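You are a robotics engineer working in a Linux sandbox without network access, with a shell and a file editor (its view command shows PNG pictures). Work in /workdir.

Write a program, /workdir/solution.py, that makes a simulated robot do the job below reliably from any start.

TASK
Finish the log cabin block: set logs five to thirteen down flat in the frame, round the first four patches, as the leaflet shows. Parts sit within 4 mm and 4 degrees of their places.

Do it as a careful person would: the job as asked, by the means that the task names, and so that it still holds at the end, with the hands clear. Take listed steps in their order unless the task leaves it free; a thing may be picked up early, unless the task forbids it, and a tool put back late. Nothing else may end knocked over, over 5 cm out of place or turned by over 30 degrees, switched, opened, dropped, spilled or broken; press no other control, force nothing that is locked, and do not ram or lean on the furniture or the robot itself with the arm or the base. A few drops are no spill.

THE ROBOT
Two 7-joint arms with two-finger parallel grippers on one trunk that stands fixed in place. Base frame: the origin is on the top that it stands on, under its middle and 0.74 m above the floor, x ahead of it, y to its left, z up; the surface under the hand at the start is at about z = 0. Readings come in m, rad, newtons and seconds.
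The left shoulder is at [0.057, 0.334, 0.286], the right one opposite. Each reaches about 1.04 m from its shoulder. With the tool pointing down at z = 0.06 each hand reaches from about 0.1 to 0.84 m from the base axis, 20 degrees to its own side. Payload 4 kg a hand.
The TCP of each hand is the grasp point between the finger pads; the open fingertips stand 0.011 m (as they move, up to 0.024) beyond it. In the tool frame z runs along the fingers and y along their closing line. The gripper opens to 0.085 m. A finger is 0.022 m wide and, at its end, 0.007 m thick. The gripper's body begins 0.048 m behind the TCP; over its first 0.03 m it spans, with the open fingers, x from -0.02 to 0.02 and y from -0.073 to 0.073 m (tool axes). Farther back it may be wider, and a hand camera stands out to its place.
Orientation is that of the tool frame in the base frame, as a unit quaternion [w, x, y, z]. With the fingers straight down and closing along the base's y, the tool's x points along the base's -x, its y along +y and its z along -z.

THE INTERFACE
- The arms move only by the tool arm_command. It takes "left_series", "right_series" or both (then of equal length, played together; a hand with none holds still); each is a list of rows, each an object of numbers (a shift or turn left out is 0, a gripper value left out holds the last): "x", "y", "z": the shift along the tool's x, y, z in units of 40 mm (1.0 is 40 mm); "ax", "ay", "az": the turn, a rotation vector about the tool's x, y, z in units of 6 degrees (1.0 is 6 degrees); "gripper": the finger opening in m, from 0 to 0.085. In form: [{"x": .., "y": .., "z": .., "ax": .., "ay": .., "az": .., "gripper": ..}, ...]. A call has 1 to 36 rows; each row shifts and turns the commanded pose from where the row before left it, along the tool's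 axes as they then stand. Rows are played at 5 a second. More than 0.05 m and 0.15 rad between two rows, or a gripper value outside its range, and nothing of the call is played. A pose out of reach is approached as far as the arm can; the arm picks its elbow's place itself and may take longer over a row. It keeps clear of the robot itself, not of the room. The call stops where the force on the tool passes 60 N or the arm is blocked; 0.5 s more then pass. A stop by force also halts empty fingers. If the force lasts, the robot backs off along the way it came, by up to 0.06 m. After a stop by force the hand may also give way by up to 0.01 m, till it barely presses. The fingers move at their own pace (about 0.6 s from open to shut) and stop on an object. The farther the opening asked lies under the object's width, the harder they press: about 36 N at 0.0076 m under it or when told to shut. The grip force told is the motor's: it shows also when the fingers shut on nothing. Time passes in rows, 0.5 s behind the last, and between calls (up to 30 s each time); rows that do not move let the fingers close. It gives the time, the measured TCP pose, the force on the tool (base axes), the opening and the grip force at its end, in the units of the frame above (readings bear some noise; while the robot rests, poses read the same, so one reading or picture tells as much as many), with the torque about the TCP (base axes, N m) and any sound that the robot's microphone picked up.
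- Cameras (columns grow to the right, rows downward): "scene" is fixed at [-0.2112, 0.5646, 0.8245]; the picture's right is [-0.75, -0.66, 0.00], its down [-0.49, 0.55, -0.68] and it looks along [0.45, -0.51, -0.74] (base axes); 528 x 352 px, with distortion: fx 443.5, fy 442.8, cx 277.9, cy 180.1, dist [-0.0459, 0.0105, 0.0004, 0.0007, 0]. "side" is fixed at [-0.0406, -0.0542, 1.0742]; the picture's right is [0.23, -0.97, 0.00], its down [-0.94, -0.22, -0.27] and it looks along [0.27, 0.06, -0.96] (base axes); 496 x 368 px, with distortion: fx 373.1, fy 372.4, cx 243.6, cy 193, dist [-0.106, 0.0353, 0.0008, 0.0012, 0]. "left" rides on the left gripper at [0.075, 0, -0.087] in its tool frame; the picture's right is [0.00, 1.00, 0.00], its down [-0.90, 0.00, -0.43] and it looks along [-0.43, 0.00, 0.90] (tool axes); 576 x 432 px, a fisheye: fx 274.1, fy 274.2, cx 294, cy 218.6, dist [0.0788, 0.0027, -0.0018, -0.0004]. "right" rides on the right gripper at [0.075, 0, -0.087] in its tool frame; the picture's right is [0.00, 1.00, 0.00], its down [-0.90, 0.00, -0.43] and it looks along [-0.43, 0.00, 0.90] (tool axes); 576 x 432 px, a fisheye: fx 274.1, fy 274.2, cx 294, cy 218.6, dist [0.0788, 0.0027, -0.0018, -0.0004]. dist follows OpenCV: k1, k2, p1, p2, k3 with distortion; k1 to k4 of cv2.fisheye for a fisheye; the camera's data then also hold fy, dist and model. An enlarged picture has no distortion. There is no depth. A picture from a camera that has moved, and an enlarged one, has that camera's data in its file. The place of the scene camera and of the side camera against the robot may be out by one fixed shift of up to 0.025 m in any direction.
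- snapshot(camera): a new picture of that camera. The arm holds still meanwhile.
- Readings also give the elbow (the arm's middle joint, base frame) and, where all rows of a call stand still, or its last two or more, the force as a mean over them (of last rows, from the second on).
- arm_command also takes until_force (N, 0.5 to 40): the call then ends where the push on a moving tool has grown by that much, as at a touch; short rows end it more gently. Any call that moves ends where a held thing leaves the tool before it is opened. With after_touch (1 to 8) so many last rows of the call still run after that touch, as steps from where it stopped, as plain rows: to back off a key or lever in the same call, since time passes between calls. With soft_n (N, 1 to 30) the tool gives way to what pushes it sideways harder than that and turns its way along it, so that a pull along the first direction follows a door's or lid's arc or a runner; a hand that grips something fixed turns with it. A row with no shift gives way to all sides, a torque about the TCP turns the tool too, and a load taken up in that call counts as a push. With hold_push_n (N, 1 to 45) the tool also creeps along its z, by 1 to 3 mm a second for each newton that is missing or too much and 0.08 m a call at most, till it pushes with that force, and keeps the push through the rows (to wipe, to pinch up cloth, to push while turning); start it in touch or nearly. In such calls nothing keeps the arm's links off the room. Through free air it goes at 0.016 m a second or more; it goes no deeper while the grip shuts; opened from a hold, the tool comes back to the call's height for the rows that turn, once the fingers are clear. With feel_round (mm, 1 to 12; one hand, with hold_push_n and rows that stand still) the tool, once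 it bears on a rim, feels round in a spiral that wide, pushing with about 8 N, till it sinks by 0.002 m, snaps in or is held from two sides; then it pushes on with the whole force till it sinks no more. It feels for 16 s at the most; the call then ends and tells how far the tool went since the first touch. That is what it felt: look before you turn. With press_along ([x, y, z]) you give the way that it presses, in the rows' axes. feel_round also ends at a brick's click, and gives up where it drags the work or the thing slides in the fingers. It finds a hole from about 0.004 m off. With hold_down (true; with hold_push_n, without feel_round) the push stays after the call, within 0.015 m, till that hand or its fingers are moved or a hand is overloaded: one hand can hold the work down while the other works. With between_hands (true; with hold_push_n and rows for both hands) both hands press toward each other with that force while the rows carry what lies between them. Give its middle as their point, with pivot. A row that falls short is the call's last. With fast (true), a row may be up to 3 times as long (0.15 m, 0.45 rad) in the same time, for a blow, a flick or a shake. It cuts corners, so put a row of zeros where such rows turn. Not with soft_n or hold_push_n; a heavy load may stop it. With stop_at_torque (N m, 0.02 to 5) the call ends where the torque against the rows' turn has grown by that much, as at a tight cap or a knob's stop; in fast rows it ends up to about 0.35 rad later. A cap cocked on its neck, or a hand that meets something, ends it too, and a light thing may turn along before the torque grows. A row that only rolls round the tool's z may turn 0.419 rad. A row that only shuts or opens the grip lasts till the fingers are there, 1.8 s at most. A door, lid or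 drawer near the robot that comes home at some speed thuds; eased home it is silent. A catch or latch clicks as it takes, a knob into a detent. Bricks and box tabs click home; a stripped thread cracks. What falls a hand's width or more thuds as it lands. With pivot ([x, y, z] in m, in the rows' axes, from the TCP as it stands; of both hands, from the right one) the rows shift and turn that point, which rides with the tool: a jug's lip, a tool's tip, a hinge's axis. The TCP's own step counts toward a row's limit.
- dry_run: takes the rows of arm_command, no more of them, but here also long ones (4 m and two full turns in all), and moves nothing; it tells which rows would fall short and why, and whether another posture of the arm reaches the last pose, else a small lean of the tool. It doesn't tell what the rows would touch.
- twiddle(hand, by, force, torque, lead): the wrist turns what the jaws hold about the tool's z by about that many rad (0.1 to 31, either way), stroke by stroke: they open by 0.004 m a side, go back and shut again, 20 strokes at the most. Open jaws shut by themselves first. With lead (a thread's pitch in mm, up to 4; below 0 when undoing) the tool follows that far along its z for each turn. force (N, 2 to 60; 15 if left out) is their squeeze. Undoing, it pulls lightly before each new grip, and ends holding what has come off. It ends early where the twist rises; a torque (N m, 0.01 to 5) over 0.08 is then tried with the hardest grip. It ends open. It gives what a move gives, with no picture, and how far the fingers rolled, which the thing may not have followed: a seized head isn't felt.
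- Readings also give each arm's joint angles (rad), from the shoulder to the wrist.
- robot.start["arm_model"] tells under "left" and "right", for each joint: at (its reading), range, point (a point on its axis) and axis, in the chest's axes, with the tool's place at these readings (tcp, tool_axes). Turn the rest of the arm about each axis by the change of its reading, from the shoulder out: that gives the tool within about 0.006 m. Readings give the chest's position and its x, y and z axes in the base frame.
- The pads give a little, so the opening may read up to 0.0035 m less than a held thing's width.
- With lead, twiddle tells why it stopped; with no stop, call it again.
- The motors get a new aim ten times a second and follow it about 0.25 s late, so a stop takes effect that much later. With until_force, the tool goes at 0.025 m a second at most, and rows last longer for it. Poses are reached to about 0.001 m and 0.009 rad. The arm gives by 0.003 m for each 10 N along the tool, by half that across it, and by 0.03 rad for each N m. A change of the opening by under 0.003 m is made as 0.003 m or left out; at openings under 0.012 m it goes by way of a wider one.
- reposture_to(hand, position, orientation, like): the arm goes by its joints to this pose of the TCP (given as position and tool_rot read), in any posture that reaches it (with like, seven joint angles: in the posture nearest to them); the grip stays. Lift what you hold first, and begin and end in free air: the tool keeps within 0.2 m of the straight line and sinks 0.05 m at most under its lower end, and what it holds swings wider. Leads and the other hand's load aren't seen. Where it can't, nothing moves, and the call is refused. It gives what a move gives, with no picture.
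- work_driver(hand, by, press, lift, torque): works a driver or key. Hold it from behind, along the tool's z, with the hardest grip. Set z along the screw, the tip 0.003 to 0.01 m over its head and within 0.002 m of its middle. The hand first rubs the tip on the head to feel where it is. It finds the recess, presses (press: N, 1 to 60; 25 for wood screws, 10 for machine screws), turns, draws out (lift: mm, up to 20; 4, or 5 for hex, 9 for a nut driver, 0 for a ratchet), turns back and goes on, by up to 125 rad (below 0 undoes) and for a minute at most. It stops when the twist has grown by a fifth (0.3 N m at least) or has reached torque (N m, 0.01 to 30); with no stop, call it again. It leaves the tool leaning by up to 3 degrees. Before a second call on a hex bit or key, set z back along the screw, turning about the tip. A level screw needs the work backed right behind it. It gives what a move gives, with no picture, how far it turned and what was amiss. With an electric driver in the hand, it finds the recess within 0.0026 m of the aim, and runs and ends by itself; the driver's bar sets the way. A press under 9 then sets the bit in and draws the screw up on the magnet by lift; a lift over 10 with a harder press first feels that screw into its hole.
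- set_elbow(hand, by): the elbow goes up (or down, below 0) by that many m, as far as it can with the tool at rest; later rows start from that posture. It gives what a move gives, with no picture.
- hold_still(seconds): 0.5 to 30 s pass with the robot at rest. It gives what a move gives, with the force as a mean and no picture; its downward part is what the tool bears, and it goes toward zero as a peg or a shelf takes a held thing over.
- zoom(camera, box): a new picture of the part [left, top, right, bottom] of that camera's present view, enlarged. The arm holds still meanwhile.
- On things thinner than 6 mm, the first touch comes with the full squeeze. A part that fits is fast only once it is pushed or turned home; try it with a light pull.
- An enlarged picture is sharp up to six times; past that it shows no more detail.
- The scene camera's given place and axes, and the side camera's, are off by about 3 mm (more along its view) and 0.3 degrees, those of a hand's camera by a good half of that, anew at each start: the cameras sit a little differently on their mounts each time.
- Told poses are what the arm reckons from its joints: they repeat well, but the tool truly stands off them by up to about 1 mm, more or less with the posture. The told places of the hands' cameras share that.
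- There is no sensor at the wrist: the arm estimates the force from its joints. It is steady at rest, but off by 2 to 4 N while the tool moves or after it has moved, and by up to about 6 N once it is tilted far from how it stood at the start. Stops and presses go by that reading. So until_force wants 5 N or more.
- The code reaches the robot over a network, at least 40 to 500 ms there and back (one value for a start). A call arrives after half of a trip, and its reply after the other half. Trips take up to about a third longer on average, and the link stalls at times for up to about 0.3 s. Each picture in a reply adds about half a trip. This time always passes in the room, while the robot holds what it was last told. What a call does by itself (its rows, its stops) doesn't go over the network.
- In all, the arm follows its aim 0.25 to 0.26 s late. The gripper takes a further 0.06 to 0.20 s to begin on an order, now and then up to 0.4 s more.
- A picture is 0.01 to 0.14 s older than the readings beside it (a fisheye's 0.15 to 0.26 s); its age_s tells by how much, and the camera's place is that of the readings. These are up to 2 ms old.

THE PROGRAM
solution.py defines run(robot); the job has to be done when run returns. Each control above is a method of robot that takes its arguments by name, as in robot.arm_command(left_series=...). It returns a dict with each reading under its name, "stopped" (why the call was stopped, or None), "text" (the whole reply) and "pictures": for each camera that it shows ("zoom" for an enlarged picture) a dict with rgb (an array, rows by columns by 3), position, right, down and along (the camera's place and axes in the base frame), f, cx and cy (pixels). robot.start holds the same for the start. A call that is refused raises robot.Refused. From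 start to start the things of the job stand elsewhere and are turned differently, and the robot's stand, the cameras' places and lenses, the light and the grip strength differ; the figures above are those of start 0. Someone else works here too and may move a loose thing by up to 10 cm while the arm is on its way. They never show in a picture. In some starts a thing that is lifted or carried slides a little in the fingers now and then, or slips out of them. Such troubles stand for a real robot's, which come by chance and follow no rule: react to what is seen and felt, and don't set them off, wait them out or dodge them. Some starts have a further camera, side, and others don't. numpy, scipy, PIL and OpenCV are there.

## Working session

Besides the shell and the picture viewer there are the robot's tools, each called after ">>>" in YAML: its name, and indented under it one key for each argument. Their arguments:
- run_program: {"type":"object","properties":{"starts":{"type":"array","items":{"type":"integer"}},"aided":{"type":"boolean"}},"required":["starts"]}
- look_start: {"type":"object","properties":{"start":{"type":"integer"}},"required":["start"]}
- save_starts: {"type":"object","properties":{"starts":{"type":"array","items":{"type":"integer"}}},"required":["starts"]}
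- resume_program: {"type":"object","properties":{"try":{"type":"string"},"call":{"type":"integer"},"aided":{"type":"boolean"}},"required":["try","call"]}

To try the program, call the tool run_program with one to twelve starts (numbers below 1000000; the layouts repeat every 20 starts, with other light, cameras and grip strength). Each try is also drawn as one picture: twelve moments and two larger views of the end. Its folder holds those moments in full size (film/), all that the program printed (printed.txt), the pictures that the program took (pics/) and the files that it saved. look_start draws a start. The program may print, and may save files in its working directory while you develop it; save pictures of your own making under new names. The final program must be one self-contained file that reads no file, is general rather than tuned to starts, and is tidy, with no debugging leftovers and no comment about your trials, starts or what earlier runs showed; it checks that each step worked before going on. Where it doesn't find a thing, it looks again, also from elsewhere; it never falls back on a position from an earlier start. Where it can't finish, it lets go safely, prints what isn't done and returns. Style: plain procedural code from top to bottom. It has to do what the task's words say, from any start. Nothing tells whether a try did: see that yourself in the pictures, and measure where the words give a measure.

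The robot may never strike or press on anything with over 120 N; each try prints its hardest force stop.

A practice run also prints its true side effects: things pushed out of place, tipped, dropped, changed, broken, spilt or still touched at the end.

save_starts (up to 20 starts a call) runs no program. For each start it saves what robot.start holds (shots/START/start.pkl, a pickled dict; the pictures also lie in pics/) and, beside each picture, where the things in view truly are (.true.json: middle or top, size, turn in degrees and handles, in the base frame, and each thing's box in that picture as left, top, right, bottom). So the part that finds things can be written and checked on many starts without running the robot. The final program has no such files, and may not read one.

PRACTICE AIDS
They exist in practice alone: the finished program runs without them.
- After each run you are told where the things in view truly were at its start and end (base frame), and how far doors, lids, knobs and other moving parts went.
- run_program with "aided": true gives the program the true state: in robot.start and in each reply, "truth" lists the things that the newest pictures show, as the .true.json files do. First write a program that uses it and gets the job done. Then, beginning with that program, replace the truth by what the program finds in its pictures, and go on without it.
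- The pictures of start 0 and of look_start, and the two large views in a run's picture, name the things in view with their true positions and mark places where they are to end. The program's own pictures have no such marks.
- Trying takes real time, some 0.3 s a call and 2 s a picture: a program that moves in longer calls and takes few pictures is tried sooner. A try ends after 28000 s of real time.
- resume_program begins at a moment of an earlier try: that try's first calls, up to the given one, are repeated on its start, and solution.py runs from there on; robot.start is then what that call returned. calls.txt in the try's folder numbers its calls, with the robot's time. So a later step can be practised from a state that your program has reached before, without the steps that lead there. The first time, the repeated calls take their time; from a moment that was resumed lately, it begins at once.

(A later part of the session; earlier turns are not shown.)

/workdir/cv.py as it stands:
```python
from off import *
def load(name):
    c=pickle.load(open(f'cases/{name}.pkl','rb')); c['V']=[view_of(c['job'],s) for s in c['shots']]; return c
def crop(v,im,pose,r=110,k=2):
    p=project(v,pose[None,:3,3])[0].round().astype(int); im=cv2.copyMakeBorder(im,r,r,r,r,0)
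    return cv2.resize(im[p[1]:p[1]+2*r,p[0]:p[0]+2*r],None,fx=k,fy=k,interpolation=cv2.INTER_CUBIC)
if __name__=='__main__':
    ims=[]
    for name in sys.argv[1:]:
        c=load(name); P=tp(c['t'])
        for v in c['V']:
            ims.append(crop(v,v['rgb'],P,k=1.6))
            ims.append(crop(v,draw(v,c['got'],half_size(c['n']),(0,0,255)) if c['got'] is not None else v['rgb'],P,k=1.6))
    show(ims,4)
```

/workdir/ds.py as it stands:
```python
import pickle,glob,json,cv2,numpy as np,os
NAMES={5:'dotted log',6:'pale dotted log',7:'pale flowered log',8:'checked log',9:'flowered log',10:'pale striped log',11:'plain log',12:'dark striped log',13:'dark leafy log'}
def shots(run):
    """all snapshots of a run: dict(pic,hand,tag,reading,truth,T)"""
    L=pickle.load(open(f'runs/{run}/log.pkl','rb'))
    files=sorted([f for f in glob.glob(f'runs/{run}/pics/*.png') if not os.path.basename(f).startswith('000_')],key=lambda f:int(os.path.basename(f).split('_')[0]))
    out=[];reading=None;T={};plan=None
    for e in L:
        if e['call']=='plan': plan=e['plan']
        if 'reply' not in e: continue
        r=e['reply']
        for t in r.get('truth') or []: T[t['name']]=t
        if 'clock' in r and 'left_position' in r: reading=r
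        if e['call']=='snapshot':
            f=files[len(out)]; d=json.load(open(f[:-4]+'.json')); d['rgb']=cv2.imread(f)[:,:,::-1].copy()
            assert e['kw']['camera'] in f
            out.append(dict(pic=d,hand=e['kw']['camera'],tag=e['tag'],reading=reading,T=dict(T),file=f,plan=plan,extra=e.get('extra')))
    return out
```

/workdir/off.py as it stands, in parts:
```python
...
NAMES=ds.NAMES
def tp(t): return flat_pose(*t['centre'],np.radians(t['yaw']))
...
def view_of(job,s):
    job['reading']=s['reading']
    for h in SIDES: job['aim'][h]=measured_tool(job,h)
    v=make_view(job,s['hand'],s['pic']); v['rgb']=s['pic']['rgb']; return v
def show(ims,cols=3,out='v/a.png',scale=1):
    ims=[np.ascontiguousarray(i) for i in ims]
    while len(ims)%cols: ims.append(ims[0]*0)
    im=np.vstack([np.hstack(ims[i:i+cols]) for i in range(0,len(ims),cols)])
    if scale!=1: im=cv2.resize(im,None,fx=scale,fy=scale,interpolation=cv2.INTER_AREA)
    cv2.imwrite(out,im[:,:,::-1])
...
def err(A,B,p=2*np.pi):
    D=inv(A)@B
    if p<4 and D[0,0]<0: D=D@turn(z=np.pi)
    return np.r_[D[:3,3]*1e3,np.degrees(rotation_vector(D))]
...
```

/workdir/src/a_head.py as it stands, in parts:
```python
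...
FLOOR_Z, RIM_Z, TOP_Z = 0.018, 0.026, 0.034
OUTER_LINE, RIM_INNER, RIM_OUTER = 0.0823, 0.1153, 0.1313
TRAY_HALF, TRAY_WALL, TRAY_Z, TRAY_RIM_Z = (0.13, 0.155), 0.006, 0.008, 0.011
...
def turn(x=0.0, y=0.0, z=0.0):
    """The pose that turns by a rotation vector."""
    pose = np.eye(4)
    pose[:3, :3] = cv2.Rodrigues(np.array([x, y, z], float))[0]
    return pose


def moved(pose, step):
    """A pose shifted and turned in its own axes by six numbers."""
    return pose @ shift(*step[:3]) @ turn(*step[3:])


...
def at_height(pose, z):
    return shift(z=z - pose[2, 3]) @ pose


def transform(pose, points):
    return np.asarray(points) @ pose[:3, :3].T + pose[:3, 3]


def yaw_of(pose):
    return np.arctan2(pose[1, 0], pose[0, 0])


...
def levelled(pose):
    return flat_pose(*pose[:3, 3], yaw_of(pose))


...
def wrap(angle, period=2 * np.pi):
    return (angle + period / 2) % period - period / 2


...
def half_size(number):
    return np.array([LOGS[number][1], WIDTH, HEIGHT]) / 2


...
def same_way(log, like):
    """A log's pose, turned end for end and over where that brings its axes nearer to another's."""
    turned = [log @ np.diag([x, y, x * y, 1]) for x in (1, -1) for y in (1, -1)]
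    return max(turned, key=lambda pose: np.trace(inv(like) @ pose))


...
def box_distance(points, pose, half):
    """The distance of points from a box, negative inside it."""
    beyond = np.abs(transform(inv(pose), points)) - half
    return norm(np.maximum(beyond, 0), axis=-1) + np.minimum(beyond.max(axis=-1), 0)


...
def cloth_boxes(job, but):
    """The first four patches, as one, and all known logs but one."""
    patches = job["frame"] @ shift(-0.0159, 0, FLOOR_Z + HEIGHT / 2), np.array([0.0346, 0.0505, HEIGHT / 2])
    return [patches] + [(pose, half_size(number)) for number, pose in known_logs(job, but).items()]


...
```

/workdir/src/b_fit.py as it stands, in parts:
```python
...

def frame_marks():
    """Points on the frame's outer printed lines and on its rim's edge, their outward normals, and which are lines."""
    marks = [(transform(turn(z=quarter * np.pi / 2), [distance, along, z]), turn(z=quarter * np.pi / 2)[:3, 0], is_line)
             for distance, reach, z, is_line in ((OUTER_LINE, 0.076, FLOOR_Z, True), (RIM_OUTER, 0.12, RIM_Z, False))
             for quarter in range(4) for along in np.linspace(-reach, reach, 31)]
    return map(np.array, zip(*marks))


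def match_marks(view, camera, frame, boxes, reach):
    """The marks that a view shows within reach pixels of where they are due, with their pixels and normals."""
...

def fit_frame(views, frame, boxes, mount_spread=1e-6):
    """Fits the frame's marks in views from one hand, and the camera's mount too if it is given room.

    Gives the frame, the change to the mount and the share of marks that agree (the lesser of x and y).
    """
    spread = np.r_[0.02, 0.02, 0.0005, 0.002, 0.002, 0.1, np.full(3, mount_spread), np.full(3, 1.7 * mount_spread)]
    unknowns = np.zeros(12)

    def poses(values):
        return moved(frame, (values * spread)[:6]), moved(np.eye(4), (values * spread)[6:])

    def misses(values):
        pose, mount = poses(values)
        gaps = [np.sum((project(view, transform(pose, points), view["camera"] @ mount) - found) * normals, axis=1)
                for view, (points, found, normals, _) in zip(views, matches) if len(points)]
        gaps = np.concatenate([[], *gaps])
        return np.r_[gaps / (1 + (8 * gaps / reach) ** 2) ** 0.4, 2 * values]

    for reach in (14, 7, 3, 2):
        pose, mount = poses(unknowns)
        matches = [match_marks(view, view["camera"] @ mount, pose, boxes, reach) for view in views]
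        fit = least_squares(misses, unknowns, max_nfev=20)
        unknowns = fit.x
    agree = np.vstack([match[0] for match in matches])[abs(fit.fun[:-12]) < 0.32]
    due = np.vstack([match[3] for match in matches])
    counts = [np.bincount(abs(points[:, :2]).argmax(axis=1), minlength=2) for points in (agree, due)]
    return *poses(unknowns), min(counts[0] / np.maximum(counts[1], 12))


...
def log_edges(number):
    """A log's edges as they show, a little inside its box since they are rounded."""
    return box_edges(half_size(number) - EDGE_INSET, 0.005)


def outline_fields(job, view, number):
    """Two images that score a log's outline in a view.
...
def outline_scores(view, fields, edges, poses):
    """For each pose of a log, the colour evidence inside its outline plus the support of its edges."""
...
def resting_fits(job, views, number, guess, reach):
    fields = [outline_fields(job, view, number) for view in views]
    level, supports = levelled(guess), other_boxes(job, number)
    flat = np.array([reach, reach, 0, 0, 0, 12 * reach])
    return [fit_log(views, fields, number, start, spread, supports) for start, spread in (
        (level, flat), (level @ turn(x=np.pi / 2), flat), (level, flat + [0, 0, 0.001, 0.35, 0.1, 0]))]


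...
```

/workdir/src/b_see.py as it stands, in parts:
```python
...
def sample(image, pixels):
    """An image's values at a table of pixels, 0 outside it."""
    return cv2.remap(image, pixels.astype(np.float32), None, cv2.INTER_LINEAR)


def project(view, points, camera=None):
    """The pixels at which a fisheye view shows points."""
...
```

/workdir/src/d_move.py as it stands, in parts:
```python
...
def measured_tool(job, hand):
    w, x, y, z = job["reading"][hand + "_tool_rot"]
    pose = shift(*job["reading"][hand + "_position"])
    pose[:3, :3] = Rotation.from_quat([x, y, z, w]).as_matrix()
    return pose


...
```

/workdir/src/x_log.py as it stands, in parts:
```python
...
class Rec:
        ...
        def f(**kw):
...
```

View /workdir/v/a.png

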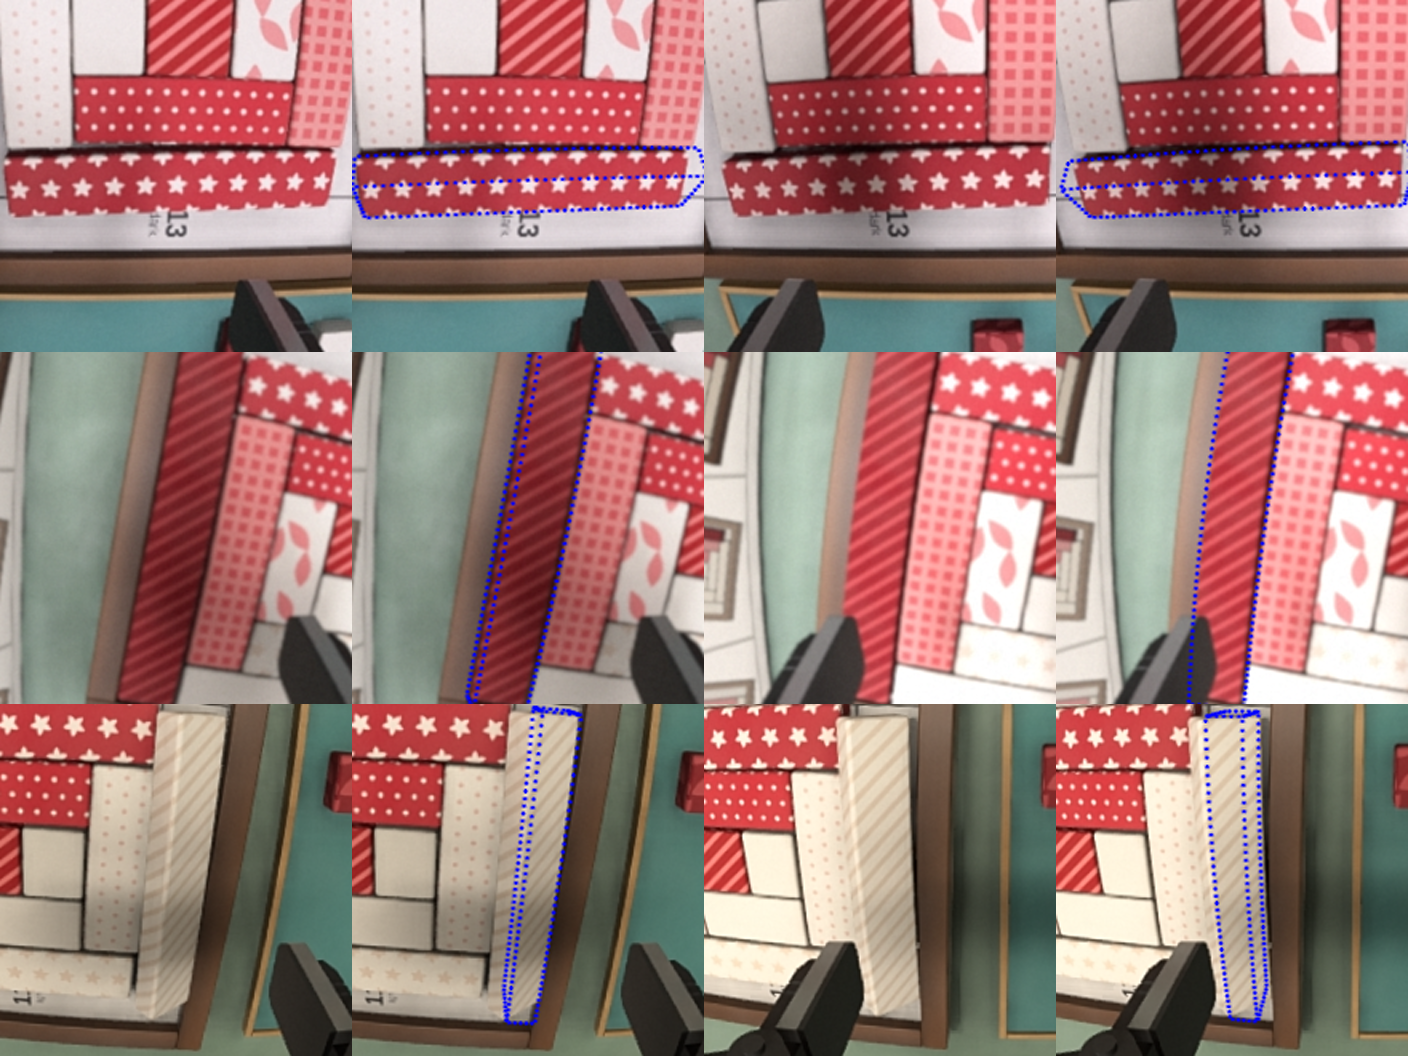

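```bash
cd /workdir && cat > t17.py <<'E'
from cv import *
for name in sys.argv[1:]:
    c=load(name); job,V,n=c['job'],c['V'],c['n']; P=tp(c['t']); F=[outline_fields(job,v,n) for v in V]; E=log_edges(n)
    def parts(p):
        a=[outline_scores(v,(f[0],f[1]*0),E,p[None])[0] for v,f in zip(V,F)]; b=[outline_scores(v,(f[0]*0,f[1]),E,p[None])[0] for v,f in zip(V,F)]
        return np.round(a),np.round(b)
    print(name,'frame err',err(at_height(tp(c['T']['block frame']),0),job['frame'],np.pi*2)[[0,1,5]],'truth',parts(P),'guess',err(P,c['guess'],np.pi),c['reach'])
    for s,p in resting_fits(job,V,n,c['guess'],c['reach']): print('   ',round(s),err(P,same_way(p,P),np.pi),parts(p))
E
python3 t17.py 013_45_154 013_48_130 013_49_108 013_53_097
cat > t18.py <<'E'
from off import *
import glob
for run in sorted(glob.glob('runs/013*')):
    L=pickle.load(open(run+'/log.pkl','rb')); T={}; pend=None; last=None
    for e in L:
        r=e.get('reply')
        if e['call']=='spy' and e['tag']=='slide_goal': n=e['args'][0]; goal=e['result']; P0=same_way(tp(T[NAMES[n]]),goal)
        if not r: continue
        for t in r.get('truth') or []: T[t['name']]=t
        if e['call']=='arm_command' and 'hold_push_n' in e['kw']:
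            h='left' if 'left_series' in e['kw'] else 'right'; a,b=[measured_tool({'reading':x},h) for x in(last,r)]
            pend=f"{run[10:]} {n} from {err(goal,P0)[[0,1,5]]} hand {transform(inv(goal),a[:3,3])[:2]*1e3}->{transform(inv(goal),b[:3,3])[:2]*1e3} dyaw {np.degrees(wrap(yaw_of(b)-yaw_of(goal),np.pi/2)):.1f} F {np.array(r[h+'_force'])@goal[:3,:3]} was {np.array(last[h+'_force'])@goal[:3,:3]}"
        if e['call']=='snapshot' and pend: print(pend,'end',err(goal,same_way(tp(T[NAMES[n]]),goal))[[0,1,5]]); pend=None
        if 'clock' in r and 'left_position' in r: last=r
E
sed -i 's/^from off import \*/from off import *\nnp.set_printoptions(precision=1)/' t18.py; python3 t18.py | cut -c1-200
```

```text
013_45_154 frame err [13.04 -0.32  0.24] truth (array([3926., 3662.]), array([426., 451.])) guess [-0.76 -1.58  0.    0.    0.   -1.64] 0.008
    6551 [-3.05 -7.48 16.    0.    0.   -0.11] (array([3361., 3020.]), array([180.,  -3.]))
    6074 [-4.03 -7.32 23.5  90.   -0.14 -0.14] (array([2952., 2629.]), array([260., 241.]))
    7782 [ -1.13   0.06   7.76 -38.05  -0.11   0.35] (array([3593., 3333.]), array([466., 428.]))
013_48_130 frame err [ 0.23 -0.37 -0.09] truth (array([8223., 7217.]), array([656., 465.])) guess [ -8.9  -23.14  56.     0.    -0.     9.85] 0.02
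    16686 [-0.81 -0.16  0.    0.    0.   -0.15] (array([8234., 7236.]), array([662., 574.]))
    10992 [ -4.31   0.48   7.5  -90.    -0.15   0.15] (array([5397., 5383.]), array([-119.,  351.]))
    17556 [-1.01 -1.29  3.53 14.11 -0.03 -0.05] (array([8265., 7196.]), array([1033., 1086.]))
013_49_108 frame err [ 1.12 -0.9  -0.45] truth (array([-327.,   -2.]), array([20., 17.])) guess [-20.16  19.6   49.     0.     0.     2.91] 0.02
    274 [-2.38 -3.59  9.    0.    0.   -0.84] (array([-64.,  -7.]), array([ 576., -208.]))
    340 [ -1.33   3.86   0.5  -90.     0.56  -0.56] (array([-34.,  -6.]), array([468., -71.]))
    1021 [-13.22   0.21   1.33 -43.     0.06  -0.2 ] (array([-50., -20.]), array([932., 215.]))
013_53_097 frame err [-0.31  0.15  0.53] truth (array([ -93., -139.]), array([305., 521.])) guess [11.34 -4.23 52.    0.   -0.    4.91] 0.02
    1394 [-0.52  0.45 -2.75  0.    0.    0.02] (array([-54., -14.]), array([533., 936.]))
    -95 [-17.17  26.94  19.5   90.    -0.21  -0.21] (array([ -47., -138.]), array([-68., 204.]))
    2735 [ -3.15   0.31   2.75 -12.13  -0.52   0.16] (array([-39., -68.]), array([1648., 1222.]))
tart45 6 from [ -0.1 -16.4  -0. ] hand [ -1.  -16.2]->[ 0.2 -2. ] dyaw 0.3 F [ 1.4 -1.9  8.3] was [0.3 1.8 1.3] end [ 1.2 -1.4 -0. ]
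tart45 9 from [0.7 2.6 1.6] hand [0.7 2.4]->[0.6 2.7] dyaw 0.1 F [1.2 1.9 7. ] was [ 0.7 -0.7  0.4] end [0.7 1.6 1.6]
tart45 9 from [0.6 1.6 1.6] hand [0.7 2.3]->[0.5 2.5] dyaw 0.7 F [1.4 1.4 6.7] was [ 0.6 -1.2  0.5] end [0.6 1.6 1.6]
tart45 9 from [0.6 1.8 1.6] hand [1.  2.7]->[0.5 2.6] dyaw -0.1 F [3.9 1.5 7.5] was [ 1.  -0.3  0.7] end [0.6 1.8 1.6]
tart45 9 from [0.6 1.6 1.6] hand [0.7 1.6]->[0.7 2.3] dyaw 0.3 F [2.8 0.2 7. ] was [ 1.1 -1.2  1. ] end [0.6 1.6 1.6]
tart45 9 from [ -0.8 -11.7  -0. ] hand [ -0.3 -11.1]->[-0.7  1.1] dyaw 0.1 F [1.2 0.1 5.9] was [ 2.  -0.7  1.7] end [-1.3  0.3 -0. ]
tart45 9 from [-0.2  1.5  2.6] hand [0.2 1.6]->[0.3 2.3] dyaw 0.3 F [0.1 3.  5.9] was [ 0.1 -0.5  0.1] end [0.8 1.5 2.6]
tart45 9 from [0.6 1.7 2.6] hand [0.3 2. ]->[0.1 2.4] dyaw 0.3 F [1.1 2.2 6.2] was [ 1.6 -0.8  1.2] end [0.6 0.7 2.6]
tart45 9 from [0.8 0.7 2.6] hand [0.6 1.7]->[0.3 1.8] dyaw 0.2 F [2.9 1.8 6.6] was [1.6 0.1 1.6] end [0.8 0.7 1.6]
tart45 9 from [0.6 0.5 1.6] hand [0.6 0.8]->[0.4 1.4] dyaw 0.3 F [2.  0.3 6.4] was [ 1.5 -0.   1. ] end [0.6 0.5 1.6]
tart45 9 from [0.7 0.8 1.6] hand [1.3 1.1]->[0.9 1.6] dyaw 0.0 F [2.6 1.5 5.6] was [0.9 0.2 2.4] end [0.7 0.8 1.6]
tart48 6 from [-1.5  6.3 -2. ] hand [-2.5  5.4]->[-0.8  1.3] dyaw -0.3 F [-1.6  5.9  5.9] was [0.5 2.2 0. ] end [-0.1  2.5 -1. ]
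tart48 12 from [-5.1 -1.4 -0.1] hand [-6.3 -0.7]->[-0.9 -0.6] dyaw -0.3 F [-0.4  2.2  5.7] was [-0.4  2.4  1.4] end [-0.1 -0.9 -0.1]
tart49 5 from [-7.  -5.1  2.6] hand [-6.  -5.7]->[-2.6 -1.8] dyaw 0.2 F [-1.2 -1.8  6.3] was [1.2 0.1 0.1] end [-3.3 -0.8  0.6]
tart49 5 from [-3.4 -0.8  0.6] hand [-3. -2.]->[-0.9 -1.1] dyaw -0.1 F [-0.  -1.1  6.9] was [ 1.5 -0.   0.9] end [-2.5  0.2 -0.4]
tart49 6 from [ 1.1  3.3 -1.3] hand [0.5 2.6]->[0.2 0.4] dyaw -0.2 F [2.2 2.7 6.9] was [1.1 1.2 2.5] end [ 0.2  1.3 -0.3]
tart49 7 from [-0.9 -3.6  2.5] hand [ 2.1 -2.2]->[ 0.5 -0.3] dyaw -0.1 F [ 0.4 -0.5  7.7] was [-0.1  1.7  0.7] end [-2.  -1.7  0.5]
tart49 8 from [-2.4  1.4 -3.4] hand [-0.8  1.4]->[0.2 0. ] dyaw -0.2 F [2.1 1.8 5.3] was [0.8 1.  0.1] end [ 4.6  0.9 -3.4]
tart49 8 from [ 4.8  0.9 -3.4] hand [6.6 0.9]->[ 1.6 -0.1] dyaw 0.1 F [3.6 2.1 7.4] was [ 0.5  0.8 -0.1] end [ 2.8  0.7 -2.4]
tart49 8 from [ 2.4  0.8 -2.3] hand [ 3.6 -0.1]->[-0.3  0.1] dyaw -0.2 F [0.5 0.6 6.4] was [1.  1.2 1.3] end [-0.6  0.6 -1.3]
tart49 9 from [-0.1  8.3  0.1] hand [-0.4  8.1]->[1.3 0.7] dyaw -0.0 F [0.5 3.5 8.6] was [-1.3  0.5  3.8] end [1.5 0.4 1.1]
tart49 9 from [ 6.7 -6.2  2.5] hand [ 6.4 -7.3]->[ 2.1 -1.3] dyaw 0.2 F [ 0.4 -1.2  6.8] was [0.3 1.5 2.3] end [ 3.3 -0.4  0.5]
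tart49 9 from [ 3.4 -0.4  0.6] hand [ 3.6 -1.3]->[ 1.3 -0.7] dyaw 0.0 F [1.5 0.6 6.7] was [-1.6  1.8  3. ] end [1.3 0.5 0.6]
tart51 6 from [ 1.1  4.6 -0.2] hand [0.9 4.6]->[1.5 0.6] dyaw -0.2 F [2.1 2.5 6.5] was [1.  0.3 2.4] end [ 0.5  0.6 -0.2]
tart53 6 from [10.9  7.5 -5.6] hand [9.9 7.1]->[ 1.3 -0.2] dyaw 0.1 F [1.8 2.2 6.1] was [-0.4  1.   3.4] end [ 2.3  0.2 -0.6]
tart53 9 from [-8.1  4.1 -1.6] hand [-8.7  3.5]->[-1.1  2.3] dyaw -0.1 F [-2.3  2.4  6.5] was [ 0.6 -2.7  0.1] end [-1.3  1.5 -1.6]
tart53 9 from [-1.3  1.7 -1.6] hand [-1.2  1.3]->[-0.7  1.1] dyaw -0.3 F [-0.6  0.2  6.4] was [ 0.3 -0.5  2.1] end [-1.4  0.8 -1.6]
tart53 11 from [-0.9 -2.2  0.3] hand [-1.2 -2.1]->[-1.  -1.9] dyaw 0.2 F [-0.2 -0.8  7.1] was [0.4 2.1 2.3] end [-0.7 -0.2 -0.7]
```

```bash
cd /workdir && cat > t19.py <<'E'
from off import *
import glob
np.set_printoptions(precision=1)
E=[]
for run in sorted(glob.glob('runs/013*')):
    L=pickle.load(open(run+'/log.pkl','rb')); T={}; pic=0
    for e in L:
        r=e.get('reply')
        if r:
            pic+=e['call']=='snapshot'; tag=e['tag']
            for t in r.get('truth') or []: T[t['name']]=t
        if e['call']!='spy' or 'block frame' not in T: continue
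        F=at_height(tp(T['block frame']),0)
        def d(p): D=inv(F)@p; return np.r_[D[:2,3]*1e3,np.degrees(wrap(yaw_of(D),np.pi/2))]
        if e['tag']=='find_frame': ff=e['result']
        if e['tag']=='fit_frame' and 'calib' not in tag:
            x=d(e['result'][0]); y=d(ff[1]); E.append(x)
            if norm(x[:2])>1.6 or e['result'][2]<0.6 or norm(y[:2])>6: print(run[10:],pic-1,tag[:22],'rough %.2f'%ff[0],y,'fit',x,'share %.2f'%e['result'][2])
print(len(E),np.median(abs(np.array(E)),axis=0))
E
python3 t19.py | head -50
```

```text
tart45 154 9 inspect<slide rough 0.72 [-0.   1.   0.4] fit [13.  -0.3  0.2] share 0.45
tart45 160 9 inspect<slide rough 0.72 [-0.   1.   0.4] fit [12.7 -0.2  0.3] share 0.44
tart45 164 9 inspect<slide rough 0.72 [-0.   1.   0.4] fit [12.9 -0.3  0.2] share 0.44
tart45 168 9 inspect<slide rough 0.72 [-0.   1.   0.4] fit [12.6 -0.2  0.3] share 0.40
tart45 172 9 inspect<slide rough 0.69 [-0.   1.   0.4] fit [13.8 -0.4  0.3] share 0.91
tart45 174 6 inspect<approach rough 0.91 [-0.  -2.   0.3] fit [ 0.8 -0.6  0.3] share 0.33
tart45 178 7 inspect<approach rough 0.86 [-0.   1.   0.4] fit [ 0.3 -0.8  0.4] share 0.53
tart45 187 9 line_up<line_up<tran rough 0.48 [ 3.   1.  -1.6] fit [ 0.5 -0.2  0.3] share 0.42
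tart45 195 9 inspect<slide rough 0.72 [-0.   1.   0.4] fit [12.6 -0.2  0.3] share 0.42
tart45 199 9 inspect<slide rough 0.72 [-0.   1.   0.4] fit [13.  -0.2  0.3] share 0.43
tart45 203 9 inspect<slide rough 0.72 [-0.   1.   0.4] fit [12.6 -0.3  0.2] share 0.46
tart45 209 9 inspect<slide rough 0.72 [-0.   1.   0.4] fit [12.7 -0.2  0.3] share 0.45
tart45 215 9 inspect<slide rough 0.72 [-0.   1.   0.4] fit [12.9 -0.2  0.2] share 0.44
tart48 121 11 line_up<line_up<tra rough 0.50 [-5.2  1.5  1.7] fit [-0.8  0.8 -0.2] share 0.53
tart48 134 12 inspect<slide rough 0.78 [ 1.1 -0.9  0.1] fit [ 0.6 -0.1  0.1] share 0.42
tart49 18 5 inspect<approach rough 0.89 [ 0.9  1.1 -0.6] fit [ 1.6 -0.4 -0.6] share 0.86
tart49 36 6 line_up<line_up<tran rough 0.53 [ 4.1 -1.8 -2.6] fit [ 1.7  0.  -0.6] share 1.00
tart49 89 9 inspect<transfer rough 0.91 [ 3.9  1.2 -0.6] fit [ 1.8  0.1 -0.7] share 0.74
tart49 91 9 inspect<approach rough 0.93 [ 3.9  1.2 -0.7] fit [ 1.8 -0.1 -0.5] share 0.67
tart49 93 9 inspect<slide rough 0.93 [ 3.9  1.2 -0.5] fit [ 3.  -0.1 -0.5] share 0.89
tart49 95 9 inspect<approach rough 0.93 [ 3.9  1.2 -0.5] fit [ 1.9 -0.1 -0.6] share 0.66
tart49 97 9 inspect<slide rough 0.92 [ 3.9  1.2 -0.6] fit [ 3.  -0.3 -0.5] share 0.91
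tart53 115 12 line_up<line_up<tra rough 0.26 [-4.9  1.3  2.4] fit [-0.4 -0.5  0.8] share 0.00
319 [0.5 0.4 0.4]
```

```bash
cd /workdir && cat > t20.py <<'E'
from cv import *
ims=[]
for name in sys.argv[1:]:
    c=load(name); job,V,n=c['job'],c['V'],c['n']; F=at_height(tp(c['T']['block frame']),0); F=max((F@turn(z=q*np.pi/2) for q in range(4)),key=lambda p:np.trace(inv(job['frame'])@p))
    boxes=cloth_boxes({**job,'frame':F},None)+[(c['guess'],half_size(n))]
    f,_,sh=fit_frame(V,F,boxes); print(name,err(F,f),sh)
    for v in V:
        im=cv2.resize(v['rgb'],None,fx=1.25,fy=1.25); pts,found,_,due=match_marks(v,v['camera'],F,boxes,7)
        for p in found: cv2.circle(im,tuple(((p+.5)*1.25-.5).round().astype(int).tolist()),2,(0,0,255),-1)
        for p in project(v,transform(F,due)): cv2.circle(im,tuple(((p+.5)*1.25-.5).round().astype(int).tolist()),1,(255,255,0),-1)
        ims.append(im[:460])
show(ims,2)
E
python3 t20.py 013_49_093 013_45_154
```

```text
013_49_093 [ 3.04 -0.07 -0.1  -0.   -0.   -0.5 ] 0.8888888888888888
013_45_154 [13.1  -0.34  0.01  0.    0.    0.24] 0.4424778761061947
```

View /workdir/v/a.png

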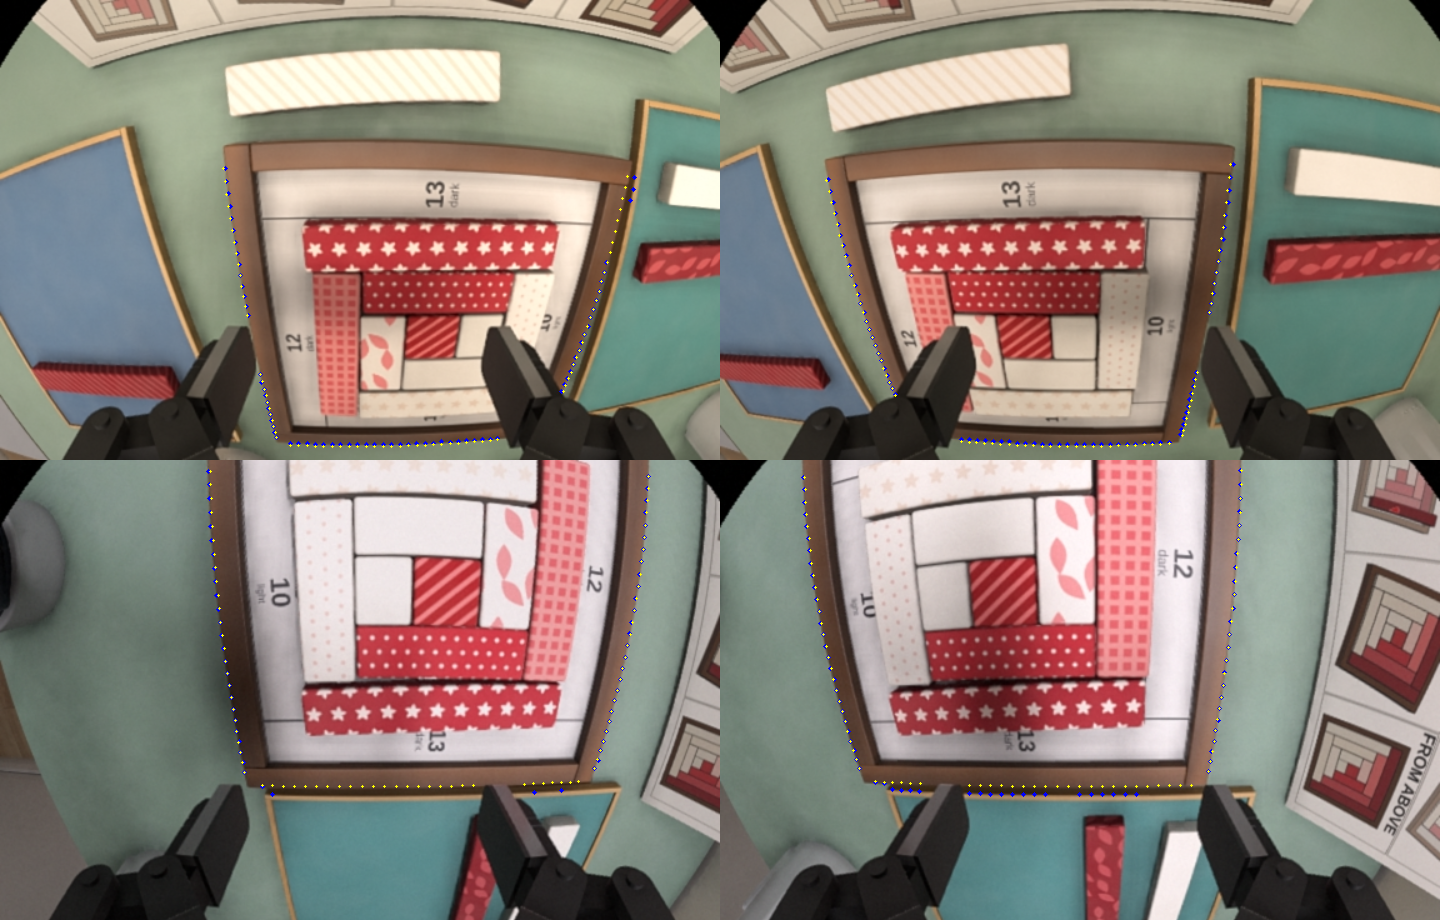

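```bash
cd /workdir && cat > fcases.py <<'E'
from off import *
import glob,os
out=[]
for run in sorted(sum((glob.glob(f'runs/{a}*') for a in sys.argv[1:]),[])):
    if not os.path.exists(run+'/log.pkl'): continue
    name=run[5:]; S=ds.shots(name); L=pickle.load(open(run+'/log.pkl','rb')); pic=0; tag=''; seen=set(); ref=None; cals=[]
    for i,e in enumerate(L):
        if e['call']!='spy': tag=e['tag']; pic+=e['call']=='snapshot' and 'reply' in e
        elif e['tag']=='grip_seen': grip=e['result']
        elif e['tag']=='fit_frame':
            s=S[pic-1]; t=s['T']['block frame']
            if 'calib' in tag:
                cals.append((t['centre'],at_height(levelled(e['result'][0]),0))); continue
            n=int(tag.split()[0]); job=dict(s['extra']); ss=S[pic-2:pic] if 'inspect' in tag else [s]
            key=(n,len(ss),tuple(s['T'][NAMES[n]]['centre']),tag)
            if key in seen or norm(np.array(t['centre'])-cals[-1][0])>0.0015: continue
            seen.add(key); job['logs']=dict(job['logs']); job['logs'].pop(n,None)
            box=(job['aim'][s['hand']]@inv(grip),half_size(n)+0.002) if len(ss)==1 else (next(x for x in L[i:] if x['tag']=='resting_pose')['args'][1],half_size(n))
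            ref=cals[-1][1].copy(); ref[:2,3]=(cals[-1][1][:2,3]+cals[-2][1][:2,3])/2
            ref=max((ref@turn(z=q*np.pi/2) for q in range(4)),key=lambda p:np.trace(inv(job['frame'])@p))
            out.append(dict(name=f'{name[:3]}_{name[9:]}_{pic-1:03d}',job=job,shots=[dict(pic=x['pic'],hand=x['hand'],reading=x['reading']) for x in ss],n=n,box=box,ref=ref))
pickle.dump(out,open('fcases.pkl','wb')); print(len(out))
E
python3 fcases.py 011 013
python3 - <<'E'
s=open('/workdir/src/b_fit.py').read()
i=s.index('def frame_marks'); j=s.index('def fit_frame')
s=s[:i]+'''def frame_marks(eye):
    """Points on the frame's lines and edges that show from an eye in its axes, their outward normals and their kinds.

    Kind 0 is a dark line, printed or between two patches; 1 has the brown rim inside it and 2 outside.
    """
    marks = []
    for quarter in range(4):
        side = turn(z=quarter * np.pi / 2)
        eye_out = eye @ side[:3, 0]
        lines = [(OUTER_LINE, -0.076, 0.076, FLOOR_Z, 0), (RIM_INNER, -0.1, 0.1, FLOOR_Z if eye_out < RIM_INNER else RIM_Z, 2)]
        if eye_out < RIM_OUTER:
            lines.append((RIM_OUTER, -0.12, 0.12, RIM_Z, 1))
        if quarter in (1, 2):
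            lines.append((SEAM, 0.023, 0.047, TOP_Z - 0.001, 0))
        marks += [(transform(side, [distance, along, z]), side[:3, 0], kind)
                  for distance, first, last, z, kind in lines for along in np.linspace(first, last, 25)]
    return map(np.array, zip(*marks))


def match_marks(view, camera, frame, boxes, reach):
    """The marks that a view shows within reach pixels of where they are due, with their pixels and normals."""
    eye = transform(inv(frame), camera[:3, 3])
    points, outward, kinds = frame_marks(eye)
    pixels = project(view, transform(frame, points), camera)
    along = project(view, transform(frame, points + 0.001 * np.cross(outward, [0, 0, 1])), camera) - pixels
    normals = along[:, ::-1] * [1, -1] / norm(along, axis=1, keepdims=True)
    offsets = np.arange(-reach - 3, reach + 3.1, 0.25)
    profiles = sample(view["tones"], pixels[:, None] + normals[:, None] * offsets[:, None])
    light, brownness = profiles[..., 2], profiles[..., 0] + profiles[..., 1]
    ridge = np.minimum(light[:, :-24], light[:, 24:]) - light[:, 12:-12]
    steps = [(values[:, 8:-16] - values[:, 16:-8]) / 3 for values in (brownness, np.exp(light))]
    response = np.choose(kinds[:, None], [ridge, *steps])
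    peak = response.argmax(axis=1)
    found = pixels + normals * offsets[12 + peak, None]
    due = sample(view["seen"].astype(np.float32), pixels[None])[0] > 0.99
    sight = transform(frame, points[:, None] + (eye - points)[:, None] * np.linspace(0.03, 0.5, 30)[:, None])
    for box in boxes:
        due &= box_distance(sight, *box).min(axis=1) > 0.002
    good = due & (response.max(axis=1) > 0.05) & (peak > 0) & (peak < response.shape[1] - 1)
    return points[good], found[good], normals[good], points[due]


'''+s[j:]
open('/workdir/src/b_fit.py','w').write(s)
s=open('/workdir/src/a_head.py').read()
s=s.replace('OUTER_LINE, RIM_INNER, RIM_OUTER = 0.0823,','SEAM, OUTER_LINE, RIM_INNER, RIM_OUTER = 0.019, 0.0823,')
open('/workdir/src/a_head.py','w').write(s)
E
cat > t21.py <<'E'
# bias of each kind of mark in calibration views (frame fitted with the old marks)
from off import *
import collections
R=collections.defaultdict(list)
for run in('011_start40','011_start43','013_start42','013_start49','013_start51','013_start53'):
    S=ds.shots(run); job0=[s for s in S if s['tag'].startswith('5 ') and 'calib' not in s['tag']][0]['extra']
    L=pickle.load(open(f'runs/{run}/log.pkl','rb')); F=job0['frame']
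    for s in [s for s in S[:14] if s['tag'].endswith('None calibrate') and s['hand']=='right'][-3:]:
        job=dict(s['extra'],mount=job0['mount']); v=view_of(job,s); eye=transform(inv(F),v['camera'][:3,3])
        pts,found,nr,due=match_marks(v,v['camera'],F,[],3)
        P,O,K=frame_marks(eye)
        for p,f,n in zip(pts,found,nr):
            i=norm(P-p,axis=1).argmin(); a=project(v,transform(F,[p,p+0.001*O[i]])); d=(f-a[0])@n/((a[1]-a[0])@n)
            R[(K[i],round(abs(p@O[i]),4),round(p[2],3),tuple(O[i][:2].round()) if abs(p@O[i])<0.03 else '')].append(d)
for k,v in sorted(R.items(),key=str): print(k,len(v),np.percentile(v,[10,50,90]))
E
python3 t21.py
```

```text
178Traceback (most recent call last):
    m, n = a.shape[-2:]
    ^^^^
ValueError: not enough values to unpack (expected 2, got 0)

During handling of the above exception, another exception occurred:

Traceback (most recent call last):
  File "/workdir/t21.py", line 9, in <module>
    job=dict(s['extra'],mount=job0['mount']); v=view_of(job,s); eye=transform(inv(F),v['camera'][:3,3])
                                                                              ~~~^^^
numpy.linalg.LinAlgError: 0-dimensional array given. Array must be at least two-dimensional
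```

```bash
cd /workdir && sed -i "s/if s\['tag'\].startswith('5 ') and 'calib' not in s\['tag'\]\]/if s['tag'].startswith('5 approach')]/" t21.py && python3 t21.py
```

```text
(np.int64(0), np.float64(0.019), np.float64(0.033), (np.float64(-1.0), np.float64(0.0))) 450 [-0.46  0.    0.51]
(np.int64(0), np.float64(0.019), np.float64(0.033), (np.float64(0.0), np.float64(1.0))) 450 [-0.47  0.    0.44]
(np.int64(0), np.float64(0.0823), np.float64(0.018), '') 1798 [-0.26  0.22  0.56]
(np.int64(1), np.float64(0.1313), np.float64(0.026), '') 1580 [-0.76 -0.22  0.29]
(np.int64(2), np.float64(0.1153), np.float64(0.018), '') 1753 [-1.87 -1.36 -0.85]
```

```bash
cd /workdir && python3 - <<'E'
s=open('src/b_fit.py').read()
s=s.replace('''        lines = [(OUTER_LINE, -0.076, 0.076, FLOOR_Z, 0), (RIM_INNER, -0.1, 0.1, FLOOR_Z if eye_out < RIM_INNER else RIM_Z, 2)]
''','''        lines = [(OUTER_LINE, 0.076, -0.076, FLOOR_Z, 0),
                 (BORDER, -0.1, 0.1, FLOOR_Z, 2) if eye_out < RIM_INNER else (RIM_INNER, -0.1, 0.1, RIM_Z, 2)]
'''.replace('0.076, -0.076','-0.076, 0.076'))
open('src/b_fit.py','w').write(s)
s=open('src/a_head.py').read()
s=s.replace('SEAM, OUTER_LINE, RIM_INNER, RIM_OUTER = 0.019, 0.0823,','SEAM, OUTER_LINE, BORDER, RIM_INNER, RIM_OUTER = 0.019, 0.0825, 0.114,')
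open('src/a_head.py','w').write(s)
E
cat > t22.py <<'E'
from off import *
np.set_printoptions(precision=1)
C=pickle.load(open('fcases.pkl','rb')); E=[]; rng=np.random.default_rng(0); t0=time.time(); off=float(sys.argv[1])
for c in C:
    job=c['job']; V=[view_of(job,s) for s in c['shots']]
    if abs((inv(job['frame'])@c['box'][0])[:2,3]).max()>0.17: continue
    start=moved(c['ref'],[*rng.uniform(-off,off,2),0,0,0,rng.uniform(-off,off)*6])
    f,_,sh=fit_frame(V,start,cloth_boxes({**job,'frame':start},None)[1:]+[c['box']]); x=err(c['ref'],f)[[0,1,5]]; E.append([*x,sh,len(V)])
    if norm(x[:2])>1.3 or sh<0.6 or abs(x[2])>0.5: print(c['name'],c['n'],len(V),x,'%.2f'%sh)
E=np.array(E); np.set_printoptions(precision=2)
for k in(1,2): print(k,(E[:,4]==k).sum(),'rms',np.sqrt((E[E[:,4]==k,:3]**2).mean(0)),'share',np.percentile(E[E[:,4]==k,3],[0,10,50]))
print(time.time()-t0)
E
python3 t22.py 0.001 > o1 & python3 t22.py 0.005 > o2; wait; tail -22 o1; tail -22 o2
```

```text
013_48_134 12 2 [ 0.4 -1.6  0.2] 0.70
013_49_097 9 2 [-1.3 -0.1  0. ] 0.80
013_51_021 5 1 [ 1.  -1.2 -0.1] 0.93
013_53_110 12 2 [-0.2  0.  -0. ] 0.56
1 40 rms [0.47 0.56 0.1 ] share [0.65 0.68 0.86]
2 138 rms [0.39 0.41 0.09] share [0.56 0.78 0.9 ]
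87.97965121269226
013_48_050 7 1 [-0.8  0.7  0. ] 0.58
013_48_134 12 2 [ 0.4 -1.6  0.2] 0.70
013_51_021 5 1 [ 1.  -1.2 -0.1] 0.91
013_51_047 7 2 [ 1.  -0.9 -0.1] 0.95
013_53_110 12 2 [-0.2  0.   0. ] 0.55
1 40 rms [0.47 0.56 0.1 ] share [0.58 0.68 0.85]
2 138 rms [0.38 0.41 0.09] share [0.55 0.76 0.89]
94.37193083763123
```

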